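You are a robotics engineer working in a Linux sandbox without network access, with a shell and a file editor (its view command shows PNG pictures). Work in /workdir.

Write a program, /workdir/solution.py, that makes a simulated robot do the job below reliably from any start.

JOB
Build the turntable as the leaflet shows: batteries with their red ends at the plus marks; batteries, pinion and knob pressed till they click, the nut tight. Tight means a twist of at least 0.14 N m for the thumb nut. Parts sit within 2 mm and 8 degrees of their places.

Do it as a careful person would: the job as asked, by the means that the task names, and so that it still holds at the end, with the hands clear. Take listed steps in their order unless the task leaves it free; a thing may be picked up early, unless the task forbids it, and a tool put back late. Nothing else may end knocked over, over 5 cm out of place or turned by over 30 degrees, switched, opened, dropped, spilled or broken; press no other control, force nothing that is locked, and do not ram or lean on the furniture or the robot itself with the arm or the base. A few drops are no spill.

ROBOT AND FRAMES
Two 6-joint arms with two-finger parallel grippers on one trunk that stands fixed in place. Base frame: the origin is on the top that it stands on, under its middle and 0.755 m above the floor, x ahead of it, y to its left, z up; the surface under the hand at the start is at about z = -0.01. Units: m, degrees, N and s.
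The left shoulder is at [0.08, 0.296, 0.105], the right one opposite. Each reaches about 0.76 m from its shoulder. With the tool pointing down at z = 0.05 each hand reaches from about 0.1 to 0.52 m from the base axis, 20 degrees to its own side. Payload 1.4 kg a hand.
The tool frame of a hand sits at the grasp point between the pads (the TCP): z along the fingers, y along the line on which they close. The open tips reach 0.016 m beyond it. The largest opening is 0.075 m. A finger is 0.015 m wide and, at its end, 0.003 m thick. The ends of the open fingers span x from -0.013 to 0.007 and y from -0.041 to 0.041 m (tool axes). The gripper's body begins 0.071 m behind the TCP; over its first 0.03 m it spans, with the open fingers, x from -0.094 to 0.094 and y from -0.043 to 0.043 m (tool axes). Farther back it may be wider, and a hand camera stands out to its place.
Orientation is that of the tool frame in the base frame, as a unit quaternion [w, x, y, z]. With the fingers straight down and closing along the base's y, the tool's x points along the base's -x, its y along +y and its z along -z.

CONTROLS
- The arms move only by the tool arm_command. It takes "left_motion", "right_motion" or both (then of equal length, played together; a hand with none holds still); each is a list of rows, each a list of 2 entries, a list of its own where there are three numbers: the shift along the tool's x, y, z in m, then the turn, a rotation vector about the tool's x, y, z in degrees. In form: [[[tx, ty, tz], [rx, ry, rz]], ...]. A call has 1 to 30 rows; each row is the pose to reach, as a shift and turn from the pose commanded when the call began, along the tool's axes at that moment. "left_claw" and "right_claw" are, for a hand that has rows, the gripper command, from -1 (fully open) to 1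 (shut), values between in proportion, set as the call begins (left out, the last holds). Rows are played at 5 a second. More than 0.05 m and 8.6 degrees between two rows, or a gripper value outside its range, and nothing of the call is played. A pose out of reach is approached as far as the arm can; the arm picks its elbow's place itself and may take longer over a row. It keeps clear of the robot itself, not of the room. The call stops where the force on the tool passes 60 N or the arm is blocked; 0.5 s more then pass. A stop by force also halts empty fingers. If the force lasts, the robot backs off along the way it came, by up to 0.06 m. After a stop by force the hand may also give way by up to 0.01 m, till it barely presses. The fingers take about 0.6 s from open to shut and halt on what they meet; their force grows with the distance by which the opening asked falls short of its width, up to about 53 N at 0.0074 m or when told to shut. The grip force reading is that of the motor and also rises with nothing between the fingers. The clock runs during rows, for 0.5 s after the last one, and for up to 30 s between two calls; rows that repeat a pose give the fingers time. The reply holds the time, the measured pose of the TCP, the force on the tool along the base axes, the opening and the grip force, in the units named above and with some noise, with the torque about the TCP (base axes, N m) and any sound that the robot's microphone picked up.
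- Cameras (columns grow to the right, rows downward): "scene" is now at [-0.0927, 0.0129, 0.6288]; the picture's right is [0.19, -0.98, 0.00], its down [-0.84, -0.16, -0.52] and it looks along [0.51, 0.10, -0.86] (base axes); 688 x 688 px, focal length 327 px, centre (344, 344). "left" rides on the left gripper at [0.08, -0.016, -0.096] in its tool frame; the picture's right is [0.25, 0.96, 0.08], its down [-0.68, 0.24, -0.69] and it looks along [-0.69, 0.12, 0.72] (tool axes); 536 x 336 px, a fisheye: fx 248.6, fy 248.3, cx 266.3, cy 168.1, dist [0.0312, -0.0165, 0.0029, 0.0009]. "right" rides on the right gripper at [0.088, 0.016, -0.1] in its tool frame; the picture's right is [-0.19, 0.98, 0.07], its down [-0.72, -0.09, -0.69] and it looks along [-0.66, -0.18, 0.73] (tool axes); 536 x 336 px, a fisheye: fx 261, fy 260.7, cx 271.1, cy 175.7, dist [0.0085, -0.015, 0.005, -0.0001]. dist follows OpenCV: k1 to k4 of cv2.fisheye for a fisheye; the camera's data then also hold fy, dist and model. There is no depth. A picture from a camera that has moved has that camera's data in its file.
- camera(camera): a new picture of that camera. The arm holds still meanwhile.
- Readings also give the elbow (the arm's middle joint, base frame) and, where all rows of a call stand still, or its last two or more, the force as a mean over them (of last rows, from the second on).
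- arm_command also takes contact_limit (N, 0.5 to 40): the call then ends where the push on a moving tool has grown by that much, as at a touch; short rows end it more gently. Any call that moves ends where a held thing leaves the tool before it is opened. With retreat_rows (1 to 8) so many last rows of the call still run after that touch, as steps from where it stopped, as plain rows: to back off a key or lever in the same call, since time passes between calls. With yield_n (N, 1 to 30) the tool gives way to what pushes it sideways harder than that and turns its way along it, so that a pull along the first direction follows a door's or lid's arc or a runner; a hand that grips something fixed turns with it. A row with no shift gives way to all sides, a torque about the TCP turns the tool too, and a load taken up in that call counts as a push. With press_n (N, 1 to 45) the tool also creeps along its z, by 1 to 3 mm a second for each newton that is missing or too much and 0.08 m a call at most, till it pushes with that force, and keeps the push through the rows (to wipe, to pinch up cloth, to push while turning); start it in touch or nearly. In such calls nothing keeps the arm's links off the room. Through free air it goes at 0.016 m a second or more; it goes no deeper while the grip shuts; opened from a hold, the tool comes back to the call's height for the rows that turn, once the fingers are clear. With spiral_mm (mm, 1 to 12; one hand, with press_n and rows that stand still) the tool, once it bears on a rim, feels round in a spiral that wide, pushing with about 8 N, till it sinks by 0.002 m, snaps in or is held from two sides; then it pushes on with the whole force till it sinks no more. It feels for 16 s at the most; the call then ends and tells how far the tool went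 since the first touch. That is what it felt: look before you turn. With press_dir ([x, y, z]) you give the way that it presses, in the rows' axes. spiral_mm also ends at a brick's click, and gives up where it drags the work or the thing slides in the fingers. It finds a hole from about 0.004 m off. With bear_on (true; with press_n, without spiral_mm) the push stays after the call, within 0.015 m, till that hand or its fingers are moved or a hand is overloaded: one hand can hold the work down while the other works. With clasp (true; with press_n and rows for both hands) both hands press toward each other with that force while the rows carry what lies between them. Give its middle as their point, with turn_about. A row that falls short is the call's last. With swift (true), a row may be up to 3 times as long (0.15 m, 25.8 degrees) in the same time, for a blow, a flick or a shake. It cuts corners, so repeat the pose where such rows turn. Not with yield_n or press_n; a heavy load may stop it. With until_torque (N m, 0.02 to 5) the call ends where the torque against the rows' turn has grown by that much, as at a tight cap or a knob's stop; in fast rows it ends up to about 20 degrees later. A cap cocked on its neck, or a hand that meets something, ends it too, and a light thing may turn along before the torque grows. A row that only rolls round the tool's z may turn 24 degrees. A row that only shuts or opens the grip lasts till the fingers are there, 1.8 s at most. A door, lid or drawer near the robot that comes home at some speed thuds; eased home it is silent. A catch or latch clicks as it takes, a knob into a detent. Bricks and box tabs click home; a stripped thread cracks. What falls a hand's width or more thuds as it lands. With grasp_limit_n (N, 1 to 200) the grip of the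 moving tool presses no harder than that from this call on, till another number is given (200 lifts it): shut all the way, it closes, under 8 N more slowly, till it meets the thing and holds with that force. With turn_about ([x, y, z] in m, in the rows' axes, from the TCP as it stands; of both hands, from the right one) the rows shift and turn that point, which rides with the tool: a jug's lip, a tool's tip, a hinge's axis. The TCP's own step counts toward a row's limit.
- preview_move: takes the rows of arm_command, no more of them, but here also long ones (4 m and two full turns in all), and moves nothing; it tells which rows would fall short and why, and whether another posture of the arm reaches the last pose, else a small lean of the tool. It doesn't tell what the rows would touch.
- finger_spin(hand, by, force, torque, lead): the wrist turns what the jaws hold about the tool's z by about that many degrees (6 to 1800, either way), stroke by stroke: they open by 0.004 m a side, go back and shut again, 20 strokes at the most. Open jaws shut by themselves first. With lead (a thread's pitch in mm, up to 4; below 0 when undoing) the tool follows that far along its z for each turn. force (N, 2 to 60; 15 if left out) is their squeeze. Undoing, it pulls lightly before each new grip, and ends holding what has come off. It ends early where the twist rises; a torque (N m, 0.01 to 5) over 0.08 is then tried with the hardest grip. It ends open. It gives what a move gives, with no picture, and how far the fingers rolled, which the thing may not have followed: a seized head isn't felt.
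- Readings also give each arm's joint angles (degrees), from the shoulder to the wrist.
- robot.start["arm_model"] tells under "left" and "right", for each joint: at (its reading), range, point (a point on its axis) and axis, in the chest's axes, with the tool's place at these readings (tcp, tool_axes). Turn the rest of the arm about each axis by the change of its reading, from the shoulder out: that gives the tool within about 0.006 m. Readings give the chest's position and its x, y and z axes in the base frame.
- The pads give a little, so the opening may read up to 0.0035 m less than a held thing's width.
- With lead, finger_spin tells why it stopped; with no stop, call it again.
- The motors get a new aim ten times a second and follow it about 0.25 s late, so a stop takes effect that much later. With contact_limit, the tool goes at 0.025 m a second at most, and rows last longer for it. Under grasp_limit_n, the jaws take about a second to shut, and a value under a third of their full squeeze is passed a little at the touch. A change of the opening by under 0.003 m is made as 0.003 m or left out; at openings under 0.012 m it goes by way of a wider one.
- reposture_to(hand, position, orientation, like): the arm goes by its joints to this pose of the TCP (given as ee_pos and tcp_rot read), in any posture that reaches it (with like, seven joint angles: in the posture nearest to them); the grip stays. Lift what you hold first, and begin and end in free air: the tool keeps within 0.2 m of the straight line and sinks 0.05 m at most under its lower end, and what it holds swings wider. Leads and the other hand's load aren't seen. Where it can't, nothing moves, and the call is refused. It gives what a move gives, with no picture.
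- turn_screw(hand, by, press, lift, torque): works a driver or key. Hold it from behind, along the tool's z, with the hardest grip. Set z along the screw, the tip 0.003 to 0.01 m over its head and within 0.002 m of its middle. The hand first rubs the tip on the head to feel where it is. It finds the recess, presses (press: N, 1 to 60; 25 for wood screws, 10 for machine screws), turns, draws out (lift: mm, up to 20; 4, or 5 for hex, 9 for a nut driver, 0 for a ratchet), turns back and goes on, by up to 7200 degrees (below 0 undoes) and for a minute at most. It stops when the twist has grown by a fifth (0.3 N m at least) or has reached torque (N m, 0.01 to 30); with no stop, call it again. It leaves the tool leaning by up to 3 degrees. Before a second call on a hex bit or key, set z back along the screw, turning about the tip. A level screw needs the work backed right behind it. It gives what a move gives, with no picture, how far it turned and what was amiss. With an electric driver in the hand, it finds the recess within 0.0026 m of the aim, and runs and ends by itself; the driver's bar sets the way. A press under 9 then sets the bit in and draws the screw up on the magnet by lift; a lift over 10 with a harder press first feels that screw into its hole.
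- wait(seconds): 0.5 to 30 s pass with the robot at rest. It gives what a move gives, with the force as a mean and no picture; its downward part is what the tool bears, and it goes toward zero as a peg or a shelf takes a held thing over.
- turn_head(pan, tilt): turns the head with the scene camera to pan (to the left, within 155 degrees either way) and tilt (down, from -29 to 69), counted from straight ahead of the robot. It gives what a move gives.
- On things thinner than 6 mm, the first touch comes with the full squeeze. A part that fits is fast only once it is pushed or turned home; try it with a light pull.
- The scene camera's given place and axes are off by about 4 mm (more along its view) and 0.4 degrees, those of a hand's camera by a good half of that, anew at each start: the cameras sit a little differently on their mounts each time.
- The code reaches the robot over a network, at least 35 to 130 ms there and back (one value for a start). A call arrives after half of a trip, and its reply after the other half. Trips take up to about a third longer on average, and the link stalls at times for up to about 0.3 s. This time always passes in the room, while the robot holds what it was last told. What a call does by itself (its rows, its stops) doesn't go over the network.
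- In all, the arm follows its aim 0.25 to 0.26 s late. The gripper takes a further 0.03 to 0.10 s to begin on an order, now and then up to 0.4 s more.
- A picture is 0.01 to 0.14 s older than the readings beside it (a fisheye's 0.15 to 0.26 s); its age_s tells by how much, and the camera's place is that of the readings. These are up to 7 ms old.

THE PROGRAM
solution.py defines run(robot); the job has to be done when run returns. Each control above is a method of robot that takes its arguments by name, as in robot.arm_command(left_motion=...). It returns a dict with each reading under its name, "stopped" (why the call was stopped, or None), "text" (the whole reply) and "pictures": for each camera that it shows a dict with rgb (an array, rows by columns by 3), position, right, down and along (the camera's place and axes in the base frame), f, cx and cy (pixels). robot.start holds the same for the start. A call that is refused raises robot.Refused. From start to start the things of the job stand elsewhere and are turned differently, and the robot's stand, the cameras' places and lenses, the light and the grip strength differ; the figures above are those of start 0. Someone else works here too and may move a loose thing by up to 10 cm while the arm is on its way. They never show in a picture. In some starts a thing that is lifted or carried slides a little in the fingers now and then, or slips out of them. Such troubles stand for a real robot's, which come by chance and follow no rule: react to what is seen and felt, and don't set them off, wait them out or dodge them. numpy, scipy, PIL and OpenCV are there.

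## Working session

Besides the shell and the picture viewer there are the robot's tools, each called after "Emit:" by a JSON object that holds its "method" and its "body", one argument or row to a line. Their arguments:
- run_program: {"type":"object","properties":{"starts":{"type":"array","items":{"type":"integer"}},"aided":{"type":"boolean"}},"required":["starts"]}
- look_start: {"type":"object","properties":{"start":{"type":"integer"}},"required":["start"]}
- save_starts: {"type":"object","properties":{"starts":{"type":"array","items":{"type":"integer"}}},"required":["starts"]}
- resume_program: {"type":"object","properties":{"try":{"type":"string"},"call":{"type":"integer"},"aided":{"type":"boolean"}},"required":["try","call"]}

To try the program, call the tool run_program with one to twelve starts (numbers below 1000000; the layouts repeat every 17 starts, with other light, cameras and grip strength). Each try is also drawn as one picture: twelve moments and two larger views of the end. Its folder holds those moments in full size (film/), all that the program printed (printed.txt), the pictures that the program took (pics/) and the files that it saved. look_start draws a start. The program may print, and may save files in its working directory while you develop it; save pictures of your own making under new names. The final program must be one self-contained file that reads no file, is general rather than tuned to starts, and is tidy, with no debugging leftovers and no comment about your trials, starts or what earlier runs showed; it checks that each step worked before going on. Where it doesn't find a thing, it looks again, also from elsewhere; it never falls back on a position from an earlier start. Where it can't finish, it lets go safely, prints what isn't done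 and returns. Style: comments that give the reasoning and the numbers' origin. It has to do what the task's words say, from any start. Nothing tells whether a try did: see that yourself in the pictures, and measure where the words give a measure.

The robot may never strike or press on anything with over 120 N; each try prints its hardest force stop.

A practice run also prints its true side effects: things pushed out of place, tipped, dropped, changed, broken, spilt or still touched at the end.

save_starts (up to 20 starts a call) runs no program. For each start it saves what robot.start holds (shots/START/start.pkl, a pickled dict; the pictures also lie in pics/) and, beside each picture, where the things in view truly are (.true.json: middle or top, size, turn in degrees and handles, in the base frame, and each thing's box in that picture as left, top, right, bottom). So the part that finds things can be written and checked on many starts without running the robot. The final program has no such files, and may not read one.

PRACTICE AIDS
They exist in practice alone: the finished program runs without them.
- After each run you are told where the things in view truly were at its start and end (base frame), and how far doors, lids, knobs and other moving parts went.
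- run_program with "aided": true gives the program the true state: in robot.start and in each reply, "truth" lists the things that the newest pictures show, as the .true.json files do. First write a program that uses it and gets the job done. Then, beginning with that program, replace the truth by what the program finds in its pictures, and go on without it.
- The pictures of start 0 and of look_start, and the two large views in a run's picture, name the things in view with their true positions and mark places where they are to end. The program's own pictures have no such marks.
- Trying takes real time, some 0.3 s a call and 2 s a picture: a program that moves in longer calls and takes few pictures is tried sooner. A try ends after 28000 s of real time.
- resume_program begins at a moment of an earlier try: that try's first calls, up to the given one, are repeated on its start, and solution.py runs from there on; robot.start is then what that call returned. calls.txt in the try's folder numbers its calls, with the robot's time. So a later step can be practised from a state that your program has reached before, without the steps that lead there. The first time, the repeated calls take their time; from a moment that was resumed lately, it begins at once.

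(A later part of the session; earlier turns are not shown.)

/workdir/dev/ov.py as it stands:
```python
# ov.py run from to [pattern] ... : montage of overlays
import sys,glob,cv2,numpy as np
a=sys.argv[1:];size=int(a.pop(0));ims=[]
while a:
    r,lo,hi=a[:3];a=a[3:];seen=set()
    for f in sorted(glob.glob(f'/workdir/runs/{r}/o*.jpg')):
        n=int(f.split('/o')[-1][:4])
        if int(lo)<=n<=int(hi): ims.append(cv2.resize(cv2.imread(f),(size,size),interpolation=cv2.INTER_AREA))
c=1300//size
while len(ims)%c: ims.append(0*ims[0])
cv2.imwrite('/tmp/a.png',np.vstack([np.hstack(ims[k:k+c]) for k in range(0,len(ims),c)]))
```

```bash
cd /workdir && cat src/90_assemble.py src/25_models.py
```

```text
# ----------------------------------------------------------------------------
# Building parts in.
# ----------------------------------------------------------------------------

# Friction leaves the tool up to 2 mm off its command, depending on the way it came. Coming the
# same way each time makes that error the same, so it can be taken out. Rows: mm up and sideways.
STROKE = ((10, 0), (16, 0), (17, 4), (14, 2), (11, 0), (8, 0), (5, 0), (2.5, 0), (0, 0), (0, 0))
AIMS = np.mgrid[-4:4.1:0.25, -4:4.1:0.25].transpose(1, 2, 0)  # mm round where a seat is seen
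PITCH = 1 * MM  # of the spindle's thread
TIGHT = 0.35  # N m: the 0.14 that is asked for, and on top twice the wrist's friction of 0.1


def see_housing(room, picture, slide=0):
    """Corrects the housing's pose, if the picture shows it well enough. Returns False if it should and doesn't."""
    doubt = spread(15, 3, 0.5, 5) if slide else spread(2, 2, 0.4, 0.4)
    before = room.housing.pose
    room.housing.pose = placed(turn(z=heading(before[:3, 0])), before[:3, 3])
    fit = sight(room, room.housing, picture, doubt, slide)
    # A wrong pose finds edges for up to 0.43 of the outline, or 0.53 if it may slide.
    seen = fit.support > (0.55 if slide else 0.47) and fit.count > 40
    log('housing', difference(before, fit.pose), round(fit.support, 2), fit.count)
    room.place(room.housing, fit.pose if seen else before)
    # A clear view has over 300 points of the outline; past the held platter there are far fewer.
    return seen or fit.count < 150


def see_hole(arm, picture):
    """Turns the held platter's frame to its square hole. The hole mirrors what is below it, so only the
    edges' directions are used: with their angles taken four times, all of a square's sides agree."""
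    patch = np.mgrid[-11:11:0.25, -11:11:0.25, PLATTER.top:PLATTER.top + 1].T[0] * MM
    edges = edge_field(picture.sample(picture.pixels(apply(arm.held.pose, patch))))[length(patch[..., :2]) < 11 * MM]
    spin = turn(z=np.angle((edges ** 2 / (abs(edges) + 1e-9)).sum(), deg=True) / 4)
    log('hole', heading(spin[:3, 0]), abs((edges ** 2 / (abs(edges) + 1e-9)).sum()) / abs(edges).sum(), heading((arm.held.pose @ spin)[:3, 0]) % 90); truth_of(arm.room, arm.held)
    arm.grip, arm.first_grip = arm.grip @ spin, arm.first_grip @ spin


class Fitting:
    """The work on one part, from when it is held over the housing till it sits."""

    def __init__(self, arm, seat):
        self.arm, self.seat, self.room, self.part = arm, seat, arm.room, arm.held
        poses = self.room.housing.pose @ seat.pose @ spins_of(seat.pose)
        if seat.kind is PLATTER:
            # Its square hole has to meet the red gear's square.
            see_hole(arm, arm.look())
            gear, = (part for part in self.room.parts if part.kind is RED_GEAR)
            poses = placed(gear.pose, poses[0, :3, 3]) @ spins_of(gear.pose, square=True)
        # The nut is brought with the wrist turned back, ready to run it on.
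        pose = best_release(arm, poses, SPARE_AT_SEAT, seat.headroom,
                            lambda tool: (seat.kind is NUT) * ((arm.links.joints(tool)[5] - 90) / 50) ** 2)
        self.target = placed(inverse(self.room.housing.pose) @ pose, seat.pose[:3, 3])

    def tool_at(self, height):
        """The tool's pose when the part's foot is this high (mm) in the housing, right over its seat."""
        return (self.room.housing.pose @ shift(z=(height - self.seat.place[2]) * MM) @ self.target
                @ inverse(self.arm.grip))

    def offset(self, height):
        """How far (mm) the part's foot is from that place, along the base's axes."""
        place = apply(self.room.housing.pose, np.r_[self.seat.place[:2], height] * MM)
        return (apply(self.part.pose, self.seat.foot) - place) / MM

    def measure(self):
        """Sees the part and the housing in one picture, so that the arm's errors drop out."""
        picture = self.arm.look()
        see_housing(self.room, picture)
        see_load(self.arm, picture)
        return picture

    def arrive(self):
        """Comes in higher than the spindle, and makes sure that the housing is still there."""
        def high_above():
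            return self.arm.links.raised(self.tool_at(self.seat.approach), max(95 - self.seat.approach, 22))

        self.arm.travel(high_above())
        picture = self.arm.look()
        see_load(self.arm, picture)
        if self.seat.kind is PLATTER:
            see_hole(self.arm, picture)
        if not (see_housing(self.room, picture) or see_housing(self.room, picture, slide=30)):
            raise Missing(self.room.housing)
        self.arm.settle(high_above(), 3)

    def stroke(self, move):
        end = shift(*move * MM) @ self.arm.pose
        sideways = unit(np.cross(UP, end[:3, 3] - self.arm.links.base))
        self.arm.play([shift(*(up * UP + aside * sideways) * MM) @ end for up, aside in STROKE])

    def enter(self, entry):
        """Pecks lightly at the likeliest places, till the part sinks below this height."""
        arm, depth = self.arm, min(4, (entry - self.seat.place[2]) / 2)
        arm.settle(self.tool_at(entry + 17), 1.2)
        self.stroke(-self.offset(entry + 4))
        self.measure()
        log('PECK hover', self.offset(entry))
        aim, move, belief = np.zeros(2), -self.offset(entry - 2), 1 / (1 + length(AIMS) ** 2) ** 2
        for _ in range(20):
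            self.stroke(move)
            lag = arm.sink(self.offset(entry - depth - 1)[2], 1.7)
            picture = self.measure()
            height = self.offset(entry)[2]
            log('PECK', aim, self.offset(entry), round(lag, 1), arm.force); truth_of(self.room, self.part)
            if height < -depth or arm.clicked:
                return arm.lift(lag) if lag > 1 else None
            if lag >= 1.7 and height < 4:
                # It rests on the rim, whose height is known: that tells how far from the camera it is.
                self.part.raise_as_seen(picture, np.clip(-height, -2, 2) * MM)
                arm.grip = arm.first_grip = inverse(arm.pose) @ self.part.pose
                belief *= 1 - 0.7 * np.exp(-2 * length(AIMS - self.offset(entry)[:2]) ** 2)
            last, aim = aim, AIMS.reshape(-1, 2)[cv2.GaussianBlur(belief, (0, 0), 2).argmax()]
            # Landings scatter by a millimetre, so only part of each miss is made good.
            move = np.r_[aim - last + 0.6 * (last - self.offset(entry)[:2]), lag]
        raise Trouble(f"the {self.part.kind.name} doesn't find its seat")

    def wiggle(self, twist):
        """Goes once round a small circle, twisting to and fro, to get the part past a step or teeth."""
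        start, foot = self.arm.pose, apply(self.part.pose, self.seat.foot)
        self.arm.play([shift(*3 * MM * point) @ about(foot, turn(z=twist * point[1])) @ start
                       for point in np.tile(circle(8), (2, 1))] + [start] * 2)

    def check_over_seat(self):
        if self.seat.clicks and not self.arm.clicked and length(self.offset(self.seat.place[2])[:2]) > 5:
            raise Trouble(f"the {self.part.kind.name} has come down beside its seat")

    def lower(self):
        """Lets the part slide down to its seat, and presses it home."""
        arm, seat = self.arm, self.seat
        height = seat.place[2]
        for _ in range(5):
            lag = arm.sink(self.offset(height - 4)[2], 3, lambda: -0.5 * self.offset(height)[:2])
            self.measure()
            log('LOWER', self.offset(height), round(lag, 1), arm.force); truth_of(self.room, self.part)
            # Before its click a battery rests on its clips, and the pinion or the knob up to 3.5 mm high.
            if seat.kind is BATTERY or self.offset(height)[2] < (4 if seat.clicks else 2.5):
                break
            self.wiggle(8)
        arm.lift(lag)
        self.check_over_seat()
        if seat.clicks or seat.kind in (MOTOR, POST):
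            arm.press(apply(arm.grip, seat.foot), 15, 70 if seat.clicks else 10)
            log('PRESS', arm.clicked)
        self.check_over_seat()

    def push_home(self):
        """Presses on the part's top, in case that the fingers that held it have met the housing first."""
        arm, tips = self.arm, 16 * MM * UP
        top = apply(self.room.housing.pose, self.seat.place * MM)
        top[2] = apply(self.part.pose, self.part.kind.skin)[:, 2].max()
        arm.set_fingers(4, rows=4)  # so the fingertips straddle a round back or a shaft
        for height in (15, 5):
            arm.settle(placed(arm.pose, top + height * MM * UP) @ shift(*-tips), 1)
        arm.lift(arm.sink(12, 3))
        arm.press(tips, 15, 70)
        log('NOTE push_home', arm.clicked)
        arm.lift(30)
        arm.set_fingers(self.part.kind.width + SPARE)
        if not arm.clicked:
            if self.part.kind is PINION:
                # Its ends look alike, so after a mishap it may be upside down.
                self.part.pose = self.room.housing.pose @ self.target @ (PINION.flip if self.room.missed else np.eye(4))
            raise Trouble(f"the {self.part.kind.name} doesn't click")

    def check(self):
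        """Looks whether the part, let go of, sits where it should."""
        room, part, picture = self.room, self.part, self.arm.look()
        see_housing(room, picture)
        part.pose = room.housing.pose @ self.target
        seated = sight(room, part, picture, part.spread(0.7, 1, 2, 3))
        free = sight(room, part, picture, part.spread(0.7, 5, 2, 3), slide=10)
        fit = free if free.support > seated.support + 0.05 and free.pose[2, 3] > seated.pose[2, 3] else seated
        part.pose = fit.pose
        log('SEAT', part.kind.name, self.offset(self.seat.place[2]), difference(room.housing.pose @ self.target, fit.pose)[3:], round(fit.support, 2), fit.count); truth_of(room, part); show('seat', room, part, fit.pose, picture)
        seen, low = fit.support > 0.35, self.offset(self.seat.place[2])[2] < 2.5
        if self.seat.filled and not (seen and low):
            raise Defeat(f"the {part.kind.name} is fast, but doesn't seem to sit right")
        if not seen:
            raise Missing(part)
        if not low:
            raise Trouble(f"the {part.kind.name} sits too high")
        self.note_seated(difference(room.housing.pose @ self.target, fit.pose)[5])

    def note_seated(self, spin=0.0):
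        self.part.seat, self.seat.filled = self.target @ turn(z=spin), True
        self.room.place(self.room.housing, self.room.housing.pose)

    def turn_nut(self, angle):
        """Turns the nut clockwise. The light grip slips before the thread could strip.
        Returns whether the nut has come to bear."""
        arm, start, centre = self.arm, self.arm.pose, self.room.housing.pose[:3, 3]
        rows = [about(centre, turn(z=-step)) @ shift(z=-PITCH * step / 360) @ start for step in steps(0, angle, 8)[1:]]
        return bool(arm.play(rows, until_torque=0.12))

    def tighten(self):
        """Twists the nut in small steps with the hardest grip. Returns whether it is tight."""
        arm, centre = self.arm, self.room.housing.pose[:3, 3]
        arm.set_fingers(0, rows=3, grasp_limit_n=200)
        twists = [0]
        while len(twists) < 16 and min(twists[-2:]) < TIGHT:
            # The last step is repeated in place, so that one noisy reading doesn't end it.
            arm.play([about(centre, turn(z=-0.7 * (twists[-1] < TIGHT))) @ arm.pose] * 3)
            twists.append(arm.moment[2])
        log('TIGHT', np.array(twists))
        return min(twists[-2:]) >= TIGHT

    def screw_down(self):
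        arm, links = self.arm, self.arm.links

        def hold(yaw):
            # Fingertips 7 mm above the nut's seat hold it well from the thread's top to its end.
            return placed(turn(z=yaw) @ DOWN, apply(self.room.housing.pose, (self.seat.place + 23 * UP) * MM))

        space = Space(arm)
        yaws = [links.yaw(hold(yaw)) for yaw in range(0, 360, 6) if space.cost(hold(yaw), 40) < 3]
        arm.sink(3, 2)
        # Lifting the nut now would lift the housing, so a stroke that fails is just followed by the next.
        for _ in range(30):
            with contextlib.suppress(Trouble):
                arm.set_fingers(0, rows=4, grasp_limit_n=15)
                if arm.width < NUT.width / 2:
                    break
                arm.held = self.part
                # 12 degrees are kept for tightening.
                bears = self.turn_nut(np.clip(links.yaw(arm.pose) - min(yaws) - 12, 8, 232))
                log('NUT', min(yaws), max(yaws), bears, arm.moment)
                if bears and self.tighten():
                    print(f"The nut holds a twist that reads {arm.moment[2]:.2f} N m.")
                    return self.note_seated()
            with contextlib.suppress(Trouble):
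                arm.held = None
                arm.set_fingers(40, grasp_limit_n=200)
                arm.play([hold(yaw) for yaw in (*np.arange(links.yaw(arm.pose), max(yaws), 8), max(yaws))])
                see_housing(self.room, arm.look()); truth_of(self.room, self.part)
                arm.settle(hold(max(yaws)), 1)
        else:
            raise Defeat("the nut doesn't get tight")
        arm.held = None
        arm.set_fingers(40, grasp_limit_n=200)
        raise Missing(self.part)

    def build_in(self):
        arm, seat = self.arm, self.seat
        self.arrive()
        arm.clicked = False
        try:
            for entry in sorted({seat.approach, seat.entry}, reverse=True):
                self.enter(entry)
            if seat.kind is NUT:
                self.screw_down()
            else:
                self.lower()
            let_go(arm, SPARE_AT_SEAT)
            if seat.clicks and not arm.clicked:
                self.push_home()
        finally:
            # A click is proof enough, whatever has gone wrong since.
            if seat.clicks and arm.clicked:
                self.note_seated()
        if not seat.clicks:
            self.check()


# ----------------------------------------------------------------------------
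# The kit and the hand. Sizes (mm) and colours are measured from close-up pictures.
# ----------------------------------------------------------------------------

WHITE, STEEL, BLACK = (0.8, 0.8, 0.8), (0.5, 0.5, 0.5), (0.15, 0.15, 0.16)
RED, YELLOW, BLUE = (0.74, 0.22, 0.2), (0.8, 0.62, 0.15), (0.22, 0.38, 0.72)
WOOD, BOARD_BLUE = (0.6, 0.45, 0.28), (0.47, 0.53, 0.62)
GREEN, BRASS, DARK_BRASS = (0.24, 0.5, 0.33), (0.62, 0.45, 0.12), (0.38, 0.26, 0.06)

# The housing's frame lies on its underside, below the spindle; the knob is at -x, -y.
FLOOR, WALL = 7, 40.5
BAYS = (-26, -52, -78)
SOCKETS = ((66, 62), (66, -62), (-66, -62), (-66, 62))
MOTOR_AT, BLUE_AT, YELLOW_AT, KNOB_AT = (32.42, 50.63), (45.92, 27.25), (36, 0), (-84, -89)


def housing_solids(plus_sides=()):
    """The empty housing. plus_sides tells for each bay on which side in y its plus mark is."""
    solids = [box((-95, 95), (-100, 100), (0, FLOOR), WHITE, outlined=False),
              Tube(14.9, FLOOR, 15.5, BLACK, MOTOR_AT, bore=12.45),
              Tube(4.7, FLOOR, 29.3, BLUE, BLUE_AT), Tube(2, 29.3, 44, STEEL, BLUE_AT, outlined=False),
              Tube(4.7, FLOOR, 36, YELLOW, YELLOW_AT), Tube(2, 36, 51, STEEL, YELLOW_AT, outlined=False),
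              Tube(6.65, FLOOR, 45.4, RED), Tube(3, 45.4, 86, STEEL, outlined=False),
              Tube(11.1, FLOOR, 42.7, WHITE, KNOB_AT), Tube(3, 42.7, 52, STEEL, KNOB_AT, outlined=False)]
    solids += [Tube(11, FLOOR, 22.2, WHITE, at, bore=8.65) for at in SOCKETS]
    for side in (-1, 1):
        solids += [box((97.1 * side, 100 * side), (-95, 95), (4, WALL), WHITE),
                   box((-90, 90), (102.1 * side, 105 * side), (4, WALL), WHITE)]
        solids += [Block([(x * end, y * side, z) for x, y in ((97.1, 93), (100, 95), (97, 102), (90, 105), (88, 102.1))
                          for z in (4, WALL)], WHITE, outlined=False) for end in (-1, 1)]
    for x, plus in itertools.zip_longest(BAYS, plus_sides):
        solids.append(box((x - 5, x + 5), (-26, 26), (FLOOR, 9.9), BLACK))
        for side in (-1, 1):
            solids.append(box((x - 8.6, x + 8.6), (26.1 * side, 29.3 * side), (FLOOR, 22.1),
                              RED if side == plus else BLACK))
            solids += [box((x + 7.9 * jaw, x + 10.5 * jaw), (14.3 * side, 19.8 * side), (FLOOR, 17.8), BLACK)
                       for jaw in (-1, 1)]
    return solids


def platter_solids(z=0.0):
    return [Tube(97.6, z, z + 4.8, BLACK), Tube(16.1, z + 4.8, z + 22, BLACK, lid=STEEL)]


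OPEN = 75  # the fingers' widest opening


def finger_solids(width):
    """The fingers at this opening (mm) and their rail, in the tool frame."""
    solids = [box((-94, 7), (-48, 48), (-100, -60), BLACK, outlined=False)]
    for side in (-1, 1):
        tip, middle, root, back = (
            [(x, side * (width / 2 + y), z) for x in (x_min, 7.3) for y in (inner, outer)]
            for z, x_min, inner, outer in ((14.5, -5.1, -0.2, 2.5), (-12.1, -28.2, 0.6, 7.25),
                                           (-48, -60.5, 3, 22.1), (-60, -94, 0, 25)))
        solids += [Block(tip + middle, BLACK), Block(middle + root, BLACK),
                   Block(root + back, BLACK, outlined=False)]
    return solids


class Kind:
    """A kind of part. Its frame lies in its underside, with z along its axis.

    It is gripped where it is this wide, with the fingertips at most `depth` below its top.
    """

    def __init__(self, name, solids, width=0, top=0, depth=0):
        self.name, self.solids = name, solids
        self.width, self.top, self.depth = width, top, depth
        self.skin = np.vstack([solid.skin(4 * MM) for solid in solids])
        self.radius, self.height = length(self.skin[:, :2]).max(), self.skin[:, 2].max()
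        self.middle = UP * self.height / 2
        self.reach = length(self.skin - self.middle).max()
        self.flip = about(UP * top * MM / 2, turn(x=180))
        self.rolls = self.height > 1.2 * self.radius  # it can lie on its side


HOUSING = Kind("housing", housing_solids())
BATTERY = Kind("battery", [Tube(6.9, 0, 34.2, GREEN), Tube(6.9, 34.2, 48.8, RED)], 14, 50, 25)
MOTOR = Kind("motor", [Tube(12, 0, 20.7, (0.45, 0.35, 0.25), lid=(0.7, 0.7, 0.75)), Tube(3.9, 20.7, 22.3, BRASS),
                       Tube(1, 22.3, 32, STEEL, outlined=False), Tube(12, -0.05, 0, BLACK, outlined=False)],
             24, 20.7, 8)
PINION = Kind("pinion", [Tube(7.1, 0, 11.8, DARK_BRASS, bore=1.5, lid=BRASS)], 13, 12, 10)
BLUE_GEAR = Kind("blue gear", [Tube(20.4, 0, 4, BLUE), Tube(8, 4, 14, BLUE, bore=2)], 16, 14, 8)
YELLOW_GEAR = Kind("yellow gear", [Tube(21.8, 0, 4, YELLOW), Tube(8, 4, 14, YELLOW, bore=2)], 16, 14, 8)
RED_GEAR = Kind("red gear", [Tube(28.9, 0, 3.5, RED), Tube(11, 3.5, 8, RED), box((-7, 7), (-7, 7), (8, 17.5), RED),
                             Tube(3, 17.5, 17.55, (0.15, 0.03, 0.03))], 14, 17.5, 6.5)
POST = Kind("ball post", [Tube(7.85, 0, 39.7, BLACK), Tube(4.25, 39.7, 44, STEEL)], 16, 39.7, 16)
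PLATTER = Kind("platter", platter_solids(), 32, 22, 14)
KNOB = Kind("speed knob", [Tube(10.1, 1, 15, BLACK)], 20, 16, 11)
NUT = Kind("thumb nut", [Tube(14.1, 0.8, 14.2, DARK_BRASS, lid=BRASS)], 28, 15, 10)


class Seat:
    """Where a part belongs in the housing (mm). Its foot, a point of its own frame, has to find the
    seat at the height `entry`, and may have to pass over the spindle's tip at `approach` before that."""

    def __init__(self, kind, at, height, entry, clicks=False, approach=0, posture=np.eye(4), foot=(0, 0, 0)):
        self.kind, self.clicks, self.foot = kind, clicks, np.array(foot) * MM
        self.place, self.entry, self.approach = np.r_[at, height], entry, max(entry, approach)
        self.headroom = self.approach + 21 - height  # for the strokes with which the seat is sought
        self.pose = shift(*self.place * MM) @ posture @ shift(*-self.foot)
        self.filled = False


def leaflet_steps(plus_sides):
    """The seats in the leaflet's order. A battery's z points to its red end."""
    return [*(Seat(BATTERY, (x, 0), 16.9, 29, clicks=True, posture=turn(x=-90 * plus), foot=(0, 0, 25))
              for x, plus in zip(BAYS, plus_sides)),
            Seat(MOTOR, MOTOR_AT, 6, 15.5), Seat(PINION, MOTOR_AT, 29, 38.5, clicks=True),
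            Seat(BLUE_GEAR, BLUE_AT, 29.3, 44.6), Seat(YELLOW_GEAR, YELLOW_AT, 36, 51.5),
            Seat(RED_GEAR, (0, 0), 45.4, 86), *(Seat(POST, at, 6.2, 22.2) for at in SOCKETS),
            Seat(PLATTER, (0, 0), 52.3, 63, approach=86), Seat(KNOB, KNOB_AT, 42, 52, clicks=True),
            Seat(NUT, (0, 0), 75.5, 86)]


# The kit lies on a blue board with a notch, low wooden holders and the leaflet's stand. The
# board's frame lies in the middle of its top. The room's walls begin just beyond its edges.
BOARD = Kind("board", [*(Tube(15, 0, 9, WOOD, (-136.3, y), bore=9) for y in (203, 270, 337, 404)),
                       *(box((x - 2.5, x + 2.5), (-316.5, -292.5), (0, 5), WOOD)
                         for x in (113.4, 94.4, 52.4, 33.4, -9.6, -28.6))])
BOARD_THICKNESS, TABLE_EDGE, BACK_WALL, SIDE_WALLS = 9, -380, 183, 603
LEAFLET_FOOT = (-19, 153)
LEAFLET = np.array([(LEAFLET_FOOT[0] + 0.57 * z, LEAFLET_FOOT[1] + y, z)
                    for y in range(0, 431, 10) for z in range(0, 271, 10)]) * MM
# The robot's feet, in the base frame.
FEET = Kind("feet", [Tube(55, -10, 40, BLACK),
                     *(box((17, 104), (190 * side, 405 * side), (-10, 0), BLACK) for side in (-1, 1)),
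                     *(box((24, 96), (198 * side, 398 * side), (0, 20), BLACK) for side in (-1, 1)),
                     *(Tube(35, 20, 60, BLACK, (60, 299 * side)) for side in (-1, 1))])


def board_covers(x, y):
    return (x > -175) & (abs(y) < 579) & ~((x < 74) & (-264 < y) & (y < -73))
```

```bash
cd /workdir && dev/lg 071_start268 468 560 150 | grep -v "^ *#" | head -70; python dev/ov.py 215 071_start268 468 560
```

```text
housing [-0.56 0.97 1.75 0.07 0.08 0.1 ] 0.83 766
SEAT blue gear [0.2 -0.03 0.48] [-0.54 0.29 -0. ] 0.8 92
CHECKPOINT yellow gear 468 t 677.5 cpu 112 23:00:19
plan yellow gear [206.45 0.58 -0.55] 1 2.2 [[206.0, 1.0, -8.0], (0, 0.0, 11.0), [376.0, 145.0, 40.0]]
first grasp 0.0 z [0. -0. -1.] y [0.91 0.41 0. ] 30
NOTE refit 0.58 0.65
loose yellow gear [2.35 -0.1 -0.15] [-0.1 0.14 0. ] 0.58 97 mark 0.52
NOTE refit 0.62 0.63
loose yellow gear [-0.08 0.27 -0.87] [0.1 -0.02 -0. ] 0.62 103 mark 0.52
cramp 0.0 0.0 2.5
at grasp [2.17 0.12 -4.93 0.14 0.03 0.3 ] 0.0
at grasp [-0.24 0.64 -5.54 0.04 -0.25 -0.19] 0.0
at grasp [-1.12 0.27 -6.69 0.01 -0.42 0.13] 0.0
TROUBLE the hand doesn't get down to the yellow gear
CHECKPOINT yellow gear 489 t 696.4 cpu 113 23:00:34
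plan yellow gear [208.68 -1.77 -3.19] 1 2.2 [[209.0, -2.0, -10.0], (0, 0.0, 11.0), [376.0, 145.0, 40.0]]
first grasp 0.0 z [0. -0. -1.] y [0.73 0.68 0. ] 30
NOTE refit 0.66 0.75
loose yellow gear [-1.34 2.44 -1.73] [0.3 0.24 -0.03] 0.66 89 mark 0.58
NOTE refit 0.62 0.69
loose yellow gear [0.36 -1.26 0.06] [-0.33 -0.17 -0.05] 0.62 104 mark 0.53
cramp 0.0 0.0 2.6
at grasp [1.18 -0.67 -5.07 0.29 0.01 -0.05] 0.0
at grasp [0.09 -0.94 -5.8 -0.08 -0.47 -0.06] 0.0
at grasp [-0.23 -0.88 -6.66 0.41 0.09 -0.12] 0.0
slid? 0.45 113 [1.04 0.87 -0.79 0.35 -2.62 0.17]
load yellow gear [0.81 0.37 28.44] [0. -0. -1.] [-0.18 0.37 0.04 0. -0.07 -0. ] 0.39 120
release 0.2 [-26.6 28.67 81.55 69.93 -0.06 -3.66]
slid? 0.68 128 [-3.54 0.32 5. 0. 2.35 0. ]
load yellow gear [1.15 -0.05 28.27] [0. 0. -1.] [-0.52 -0.05 0.21 -0.02 -0.11 0. ] 0.52 112
housing [0.81 0.82 -1.18 -0.07 0.02 0.1 ] 0.77 559
housing [0.23 -0.73 -0.43 -0.03 -0.1 -0.08] 0.81 743
slid? 0.75 119 [-3.67 0.27 5.01 0.07 2.74 0.05]
load yellow gear [1.23 -0.01 28.18] [0. 0. -1.] [-0.59 -0.01 0.31 -0.02 -0.04 -0. ] 0.56 108
PECK hover [0.44 0.94 3.13]
housing [-0.36 -0.68 0.41 -0.07 0.05 -0.13] 0.82 733
slid? 0.63 108 [0. 0. 0. 0. 0. 0.]
load yellow gear [1.31 -0.05 28.2 ] [0. 0. -1.] [-0.68 -0.05 0.28 -0. -0.03 0. ] 0.63 108
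PECK [0. 0.] [-0.27 0.89 -6.7 ] 1.1 [-0.1 -0.2 1.2]
housing [0.32 -0.07 -0.22 -0.01 -0.01 -0. ] 0.8 736
slid? 0.59 113 [-1.38 0.02 1.87 0.02 0.8 0. ]
load yellow gear [1.2 -0.01 28.17] [-0. 0. -1.] [-0.57 -0.01 0.31 -0.03 0.07 0. ] 0.59 108
LOWER [-0.08 0.91 8.46] 4.5 [2.6 -0.5 3.8]
housing [0.47 0.64 -0.34 -0.09 -0. 0.24] 0.81 740
slid? 0.62 114 [-1.72 0.22 2.31 0.05 1.5 0.01]
load yellow gear [1.2 -0.1 28.26] [0. 0. -1.] [-0.57 -0.1 0.22 -0.03 -0.15 0. ] 0.58 106
LOWER [-0.82 -0.48 8.39] 4.8 [3.5 -2.1 7.4]
housing [0.09 0.09 -0.07 0.1 0.01 0.09] 0.82 744
slid? 0.6 111 [-0.96 -0.05 1.61 -0.05 0.69 0. ]
load yellow gear [1.24 -0.03 28.25] [0. 0. -1.] [-0.61 -0.03 0.24 -0.02 -0.11 0. ] 0.59 106
LOWER [-1.32 -0.55 8.41] 4.8 [0.2 -0.9 8.1]
housing [-0.02 0.01 -0.16 -0.02 0.01 -0.01] 0.81 744
slid? 0.66 112 [-1.17 0.04 1.89 -0. 1.21 0. ]
load yellow gear [1.17 -0.11 28.22] [0. 0. -1.] [-0.54 -0.11 0.27 -0.05 -0.16 0. ] 0.58 106
LOWER [-1.31 -0.67 8.44] 4.9 [2.3 -0.9 12. ]
housing [0.09 0.32 -0.2 0.02 0.02 -0. ] 0.81 742
slid? 0.69 117 [-3.65 0.44 5.27 0.1 2.63 0.08]
load yellow gear [1.23 -0.11 28.26] [0. 0. -1.] [-0.6 -0.11 0.23 -0.03 -0.11 0. ] 0.61 106
LOWER [-1.28 -0.63 8.38] 4.9 [2.3 -1.4 14.6]
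housing [-0.87 0.48 1.08 -0.05 0.11 -0.15] 0.77 644
SEAT yellow gear [-0. -0.13 0.01] [-0.24 0.12 -0. ] 0.16 91
TROUBLE the yellow gear isn't where it was
```

View /tmp/a.png

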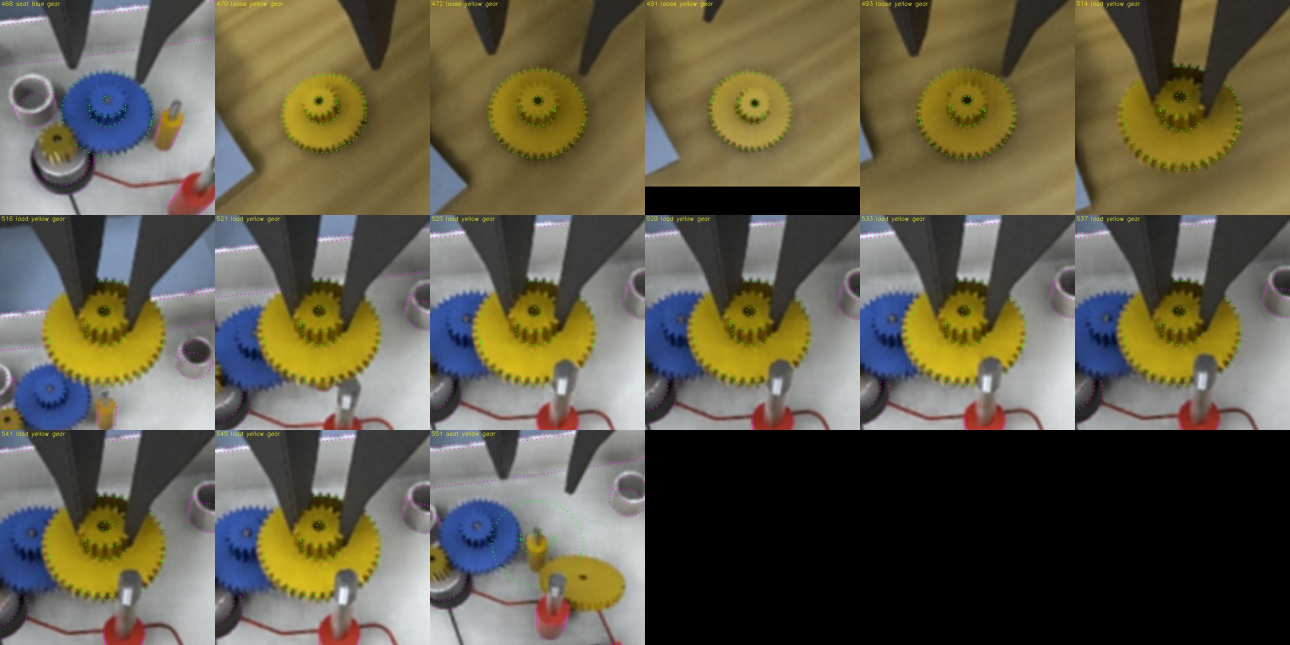

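```bash
cd /workdir && dev/lg 071_start291 766 925 150 | grep -v "^ *#\|^housing" | head -64; python dev/ov.py 215 071_start291 766 912 071_start278 1030 1050
```

```text
CHECKPOINT thumb nut 766 t 1081.1 cpu 139 23:09:57
plan thumb nut [186.45 -278.5 14.16] 1 inf []
plan thumb nut [186.45 -278.5 14.16] 1.3 11.7 [[191.0, -278.0, 9.0], (1, 30.0, 13.0), [180.0, -50.0, -6.0], (0, 0.0, 10.0), [276.0, 220.0, 80.0]]
first grasp 2.7 z [0.05 0.18 -0.98] y [0.72 0.68 0.16] 45
loose thumb nut [-0.46 4.56 -6.3 ] [0.73 1.94 -0.48] 0.92 59 mark 0.79
loose thumb nut [-0.41 0.08 -0.13] [-0.05 0.34 -0.03] 0.91 70 mark 0.83
cramp 0.2 0.0 7.9
at grasp [-0.26 -0.12 0.27 -0.25 -0.15 -0.17] 0.0
TROUBLE the thumb nut isn't between the fingers
way 0.5 14
FIND thumb nut 0 0.8 [186.04 -274.57 7.32] [-0.57 0.01 0.82]
CHECKPOINT thumb nut 817 t 1142.8 cpu 147 23:10:49
plan thumb nut [186.04 -274.57 7.39] 1 inf []
way 0.5 14
plan thumb nut [186.04 -274.57 7.39] 1.3 9.7 [[190.0, -275.0, 2.0], (1, 18.0, 12.0), [180.0, -50.0, -6.0], (0, 0.0, 10.0), [276.0, 220.0, 80.0]]
first grasp 2.2 z [0.15 -0.13 -0.98] y [0.59 0.8 -0.02] 45
loose thumb nut [-1.27 -1.31 -0.28] [2.13 1.78 0.47] 0.95 64 mark 0.9
loose thumb nut [0.13 0.69 0. ] [0.15 0.16 0.01] 0.99 73 mark 0.92
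cramp 0.0 0.4 3.4
at grasp [0.8 0.19 0.03 -0.37 -0.47 0.47] 0.0
TROUBLE stopped in row 5 (right hand): the held thing left the tool; the commanded pose is now the measured one
TROUBLE the thumb nut has slipped out of the fingers
FIND thumb nut 0 0.8 [182.08 -328.33 8.75] [-0.02 0.04 1. ]
CHECKPOINT thumb nut 863 t 1197.0 cpu 154 23:11:43
plan thumb nut [182.08 -328.33 8.75] 1 7.4 [[182.0, -328.0, 2.0], (1, 12.0, 11.0), [140.0, -10.0, -6.0], (0, 0.0, 10.0), [276.0, 220.0, 80.0]]
first grasp 0.4 z [-0.16 -0.13 -0.98] y [-0.65 0.76 -0. ] 42
NOTE refit 0.67 0.72
loose thumb nut [-2.61 2.97 -0.59] [0.35 0.14 0.1 ] 0.67 60 mark 0.59
loose thumb nut [-0.18 0.44 -0.37] [-0. -0.17 -0.01] 0.78 68 mark 0.67
cramp 0.0 0.0 4.4
at grasp [0.7 -0.09 -0.6 0.07 0.14 0.04] 0.0
slid? 0.95 61 [0.82 -0.59 -3.98 -0.01 1.42 -0. ]
load thumb nut [-4.92 -0.28 26.61] [0.19 0. -0.98] [0. 0. 0. 0. 0. 0.] 0.95 61
release 0.3 [74.1 30.01 93.36 67.54 0.42 -2.05]
slid? 0.95 61 [0.24 -0.41 -3.02 0.06 6.78 -0. ]
load thumb nut [-4.71 -0.4 30.04] [0.07 0. -1. ] [0. 0. 0. 0. 0. 0.] 0.95 61
down [-0.2 -0.65 5.45]
loose thumb nut [-0.19 -0.26 0.78] [0.12 -0.32 -0. ] 0.78 63 mark 0.67
CHECKPOINT thumb nut 891 t 1234.0 cpu 157 23:12:17
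plan thumb nut [139.61 -10.95 2.3 ] 1 2.1 [[140.0, -11.0, -5.0], (0, 0.0, 10.0), [276.0, 220.0, 80.0]]
first grasp 0.0 z [-0. 0.01 -1. ] y [0.97 0.25 0. ] 42
loose thumb nut [-1.58 -2.99 1.73] [0.06 0.96 -0.11] 0.98 59 mark 0.95
loose thumb nut [0.06 -0.43 0.38] [-0.04 0.35 -0.02] 0.94 69 mark 0.84
cramp 0.0 0.0 4.1
at grasp [0.59 -0.81 0.04 -0.11 -0.14 -0.22] 0.0
load thumb nut [-1.26 0.52 20.02] [0.01 -0. -1. ] [0.22 0.52 -0.08 0.03 -0.16 0. ] 0.97 63
release 0.4 [-9.16 -7.97 117.91 70. -0.79 79.92]
load thumb nut [-1.19 0.46 20. ] [0.01 0. -1. ] [0.16 0.46 -0.06 -0.03 -0.18 0. ] 0.92 64
load thumb nut [-1.26 0.38 20.03] [0.01 0. -1. ] [0.22 0.38 -0.08 -0.03 -0.29 0. ] 0.92 62
PECK hover [1.28 1.48 4.34]
load thumb nut [-1.21 0.39 20.01] [0.01 0. -1. ] [0.17 0.39 -0.07 -0.06 -0.26 0. ] 0.88 64
PECK [0. 0.] [0.04 0.85 -1.39] 2.4 [1.6 -0.1 2.5]
load thumb nut [-0.39 0.35 19.05] [0.01 0. -1. ] [0.26 0.16 -0.42 -0.02 0.13 0. ] 0.86 64
PECK [0. 0.25] [0.42 0.38 -0.46] 2.4 [1.5 -0.3 2.9]
load thumb nut [-0.33 0.32 19.03] [0. 0. -1.] [0.29 0.03 -0.44 -0.04 0.15 -0. ] 0.88 64
PECK [-0.25 0.25] [-0.48 0.49 -0.39] 2.4 [1. 0.1 4. ]
load thumb nut [-0.31 0.36 19.02] [0. 0. -1.] [0.28 0.1 -0.37 0.02 0.08 -0. ] 0.89 63
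PECK [0.25 0.5 ] [0.87 1.02 -0.44] 2.4 [0.4 0.8 2.7]
```

View /tmp/a.png

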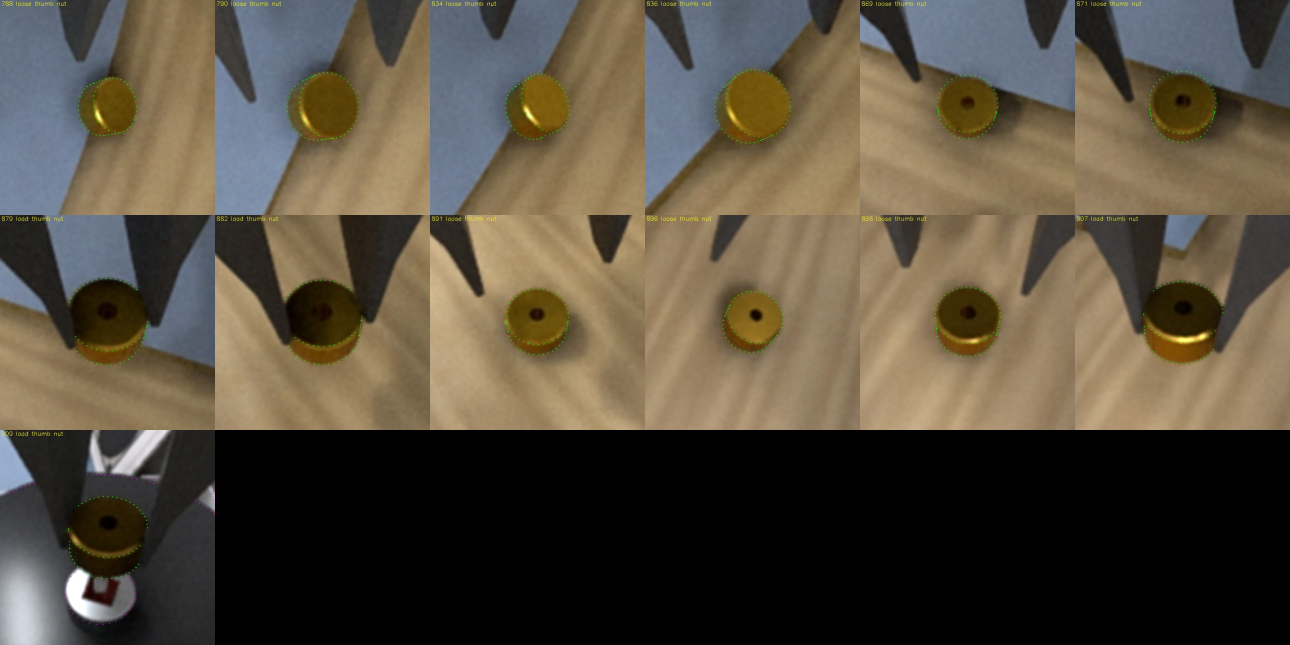

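```bash
cd /workdir && sed -n '/^def tell_ends/,$p' src/75_survey.py; grep -n "rolls\|\.flip" src/*.py | cut -c1-170
```

```text
def tell_ends(room, arms, part):
    """A lying knob or post has about the same outline either way round. But the knob has a dark hole in its
    underside and the post a glinting ball on its top. Good views of either give 0.5 to 0.8, others under 0.4."""
    kind, flip, evidence = part.kind, part.kind.flip, 0
    cue = hollowness if kind is KNOB else glint
    for yaw in (0, 180, 35, 215, -35, 145):
        for picture in close_ups(arms, part.middle, [UP + 1.5 * apply(turn(z=yaw), part.pose[:3, 2])]):
            fit = sight(room, part, picture, part.spread(4, 1, 2, 6), slide=10)
            if fit.support > 0.55:
                part.pose = fit.pose
            evidence += np.maximum(0, [cue(kind, pose, picture) for pose in (fit.pose, fit.pose @ flip)]) ** 2 @ (1, -1)
            log('ends', round(evidence, 2), round(fit.support, 2))
        if abs(evidence) > 0.7 ** 2:
            break
    if evidence < 0:
        part.pose = part.pose @ flip


def tell_teeth(room, arms, part):
    """The pinion has about the same outline in any posture. But seen from above, the teeth
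    of one that lies make stripes along its axis, while a bore has edges in all directions."""
    for picture in close_ups(arms, part.middle, [UP]):
        middle = apply(sight(room, part, picture, part.spread(4, 1, 2, 6), slide=10).pose, PINION.middle)
        patch = np.mgrid[-4:4:0.25, -4:4:0.25, 0:1].T[0] * MM
        edges = edge_field(picture.sample(picture.pixels(middle + patch)))
        stripes = edges.sum() / abs(edges).sum()
        log('NOTE teeth', abs(stripes), np.angle(-stripes, deg=True) / 2, unit(picture.eye - middle)); show('teeth', room, part, part.pose, picture)
        posture = turn(z=np.angle(-stripes, deg=True) / 2) @ turn(y=90 * (abs(stripes) > 0.55))
        part.pose = placed(posture, middle) @ shift(*-PINION.middle)


def find(room, arms, kind, pictures):
    """Adds one more part of a kind to the room. A doubtful guess gets close pictures, and after
    every two of those the table is photographed anew. The list of pictures grows."""
    hunches = []
    # The more pictures have failed to show anything better, the less of a mark a guess needs.
    for attempt, needed in enumerate((SURE, 0.54, 0.5, 0.47, 0.44, 0.42, 0.4, 0.37, 0.34)):
        mark, part = search(room, kind, pictures, hunches)
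        log('FIND', kind.name, attempt, round(mark, 2), part and part.middle * 1e3, part and part.pose[:3, 2])
        if mark > needed:
            if kind in (KNOB, POST) and part.pose[2, 2] < 0.7:
                tell_ends(room, arms, part)
            if kind is PINION and (room.missed or part.pose[2, 2] < 0.7):
                tell_teeth(room, arms, part)
            lay_to_rest(room, part)
            room.parts.append(part)
            return
        if part and attempt % 3 < 2:
            hunches.insert(0, part.middle)
            pictures += close_ups(arms, part.middle, UP + apply(turn(z=70 * attempt), [(0, 0.8, 0), (0, -0.8, 0)]))
        else:
            pictures += survey(room, arms, 0.07 * np.cos(attempt))
    raise Defeat(f"a {kind.name} isn't to be seen")


def find_again(room, arms, part):
    """Looks for a part that has been moved or has fallen, beginning round its last place."""
    room.parts = [other for other in room.parts if other is not part]
    room.missed.append(part.middle)
    middle = np.r_[part.middle[:2], room.level]
    pictures = [picture for spot in (middle, *(middle + 0.08 * circle(8)[::2]))
                for picture in photograph(arms, spot, 0.125)]
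    if part is room.housing or part.kind is PLATTER:
        found = find_big(room, part.kind, pictures) or find_big(room, part.kind, survey(room, arms))
        if not found:
            raise Trouble(f"the {part.kind.name} isn't to be seen")
        room.parts.append(part)
        room.place(part, found.pose)
    else:
        find(room, arms, part.kind, pictures)


def find_plus_sides(room, pictures):
    """For each bay, the side in y that is redder: there are the plus mark and a red end plate."""
    sides = []
    for x in BAYS:
        redness = 0
        patch = np.array(list(itertools.product(range(x - 5, x + 6, 2), range(26, 46, 2), [FLOOR]))) * MM
        ends = [apply(room.housing.pose, patch * [1, side, 1]) for side in (1, -1)]
        for picture in pictures:
            if picture.sees(np.vstack(ends)).all():
                change = (picture.colours_at(ends[0]) - picture.colours_at(ends[1])).mean(0)
                redness += change @ [2, -1, -1] / length(picture.eye - ends[0][0]) ** 4
        log('redness', redness)
        sides.append(1 if redness > 0 else -1)
    return sides
src/25_models.py:76:        self.flip = about(UP * top * MM / 2, turn(x=180))
src/25_models.py:77:        self.rolls = self.height > 1.2 * self.radius  # it can lie on its side
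src/65_search.py:144:    if kind.rolls:
src/75_survey.py:99:    kind, flip, evidence = part.kind, part.kind.flip, 0
src/80_plan.py:20:    lying = np.arange(60, 151 if kind is PINION else 136, 7.5 if fine else 15) if kind.rolls else ()
src/80_plan.py:59:    rises, rolls = ground_rises(room, tools, kind.width), tools[:, 2, 1]
src/80_plan.py:61:    losses = rises / np.sqrt(1.001 - rolls ** 2)
src/80_plan.py:63:    costs = (tilts / 20) ** 2 + (losses / 1.5) ** 2 + (rolls / 0.3) ** 2
src/85_handle.py:204:    see_loose(arm.room, part, arm.look(), 12, least_mark=0.45 if part.kind.rolls else 0.27)
src/90_assemble.py:162:                self.part.pose = self.room.housing.pose @ self.target @ (PINION.flip if self.room.missed else np.eye(4))
```

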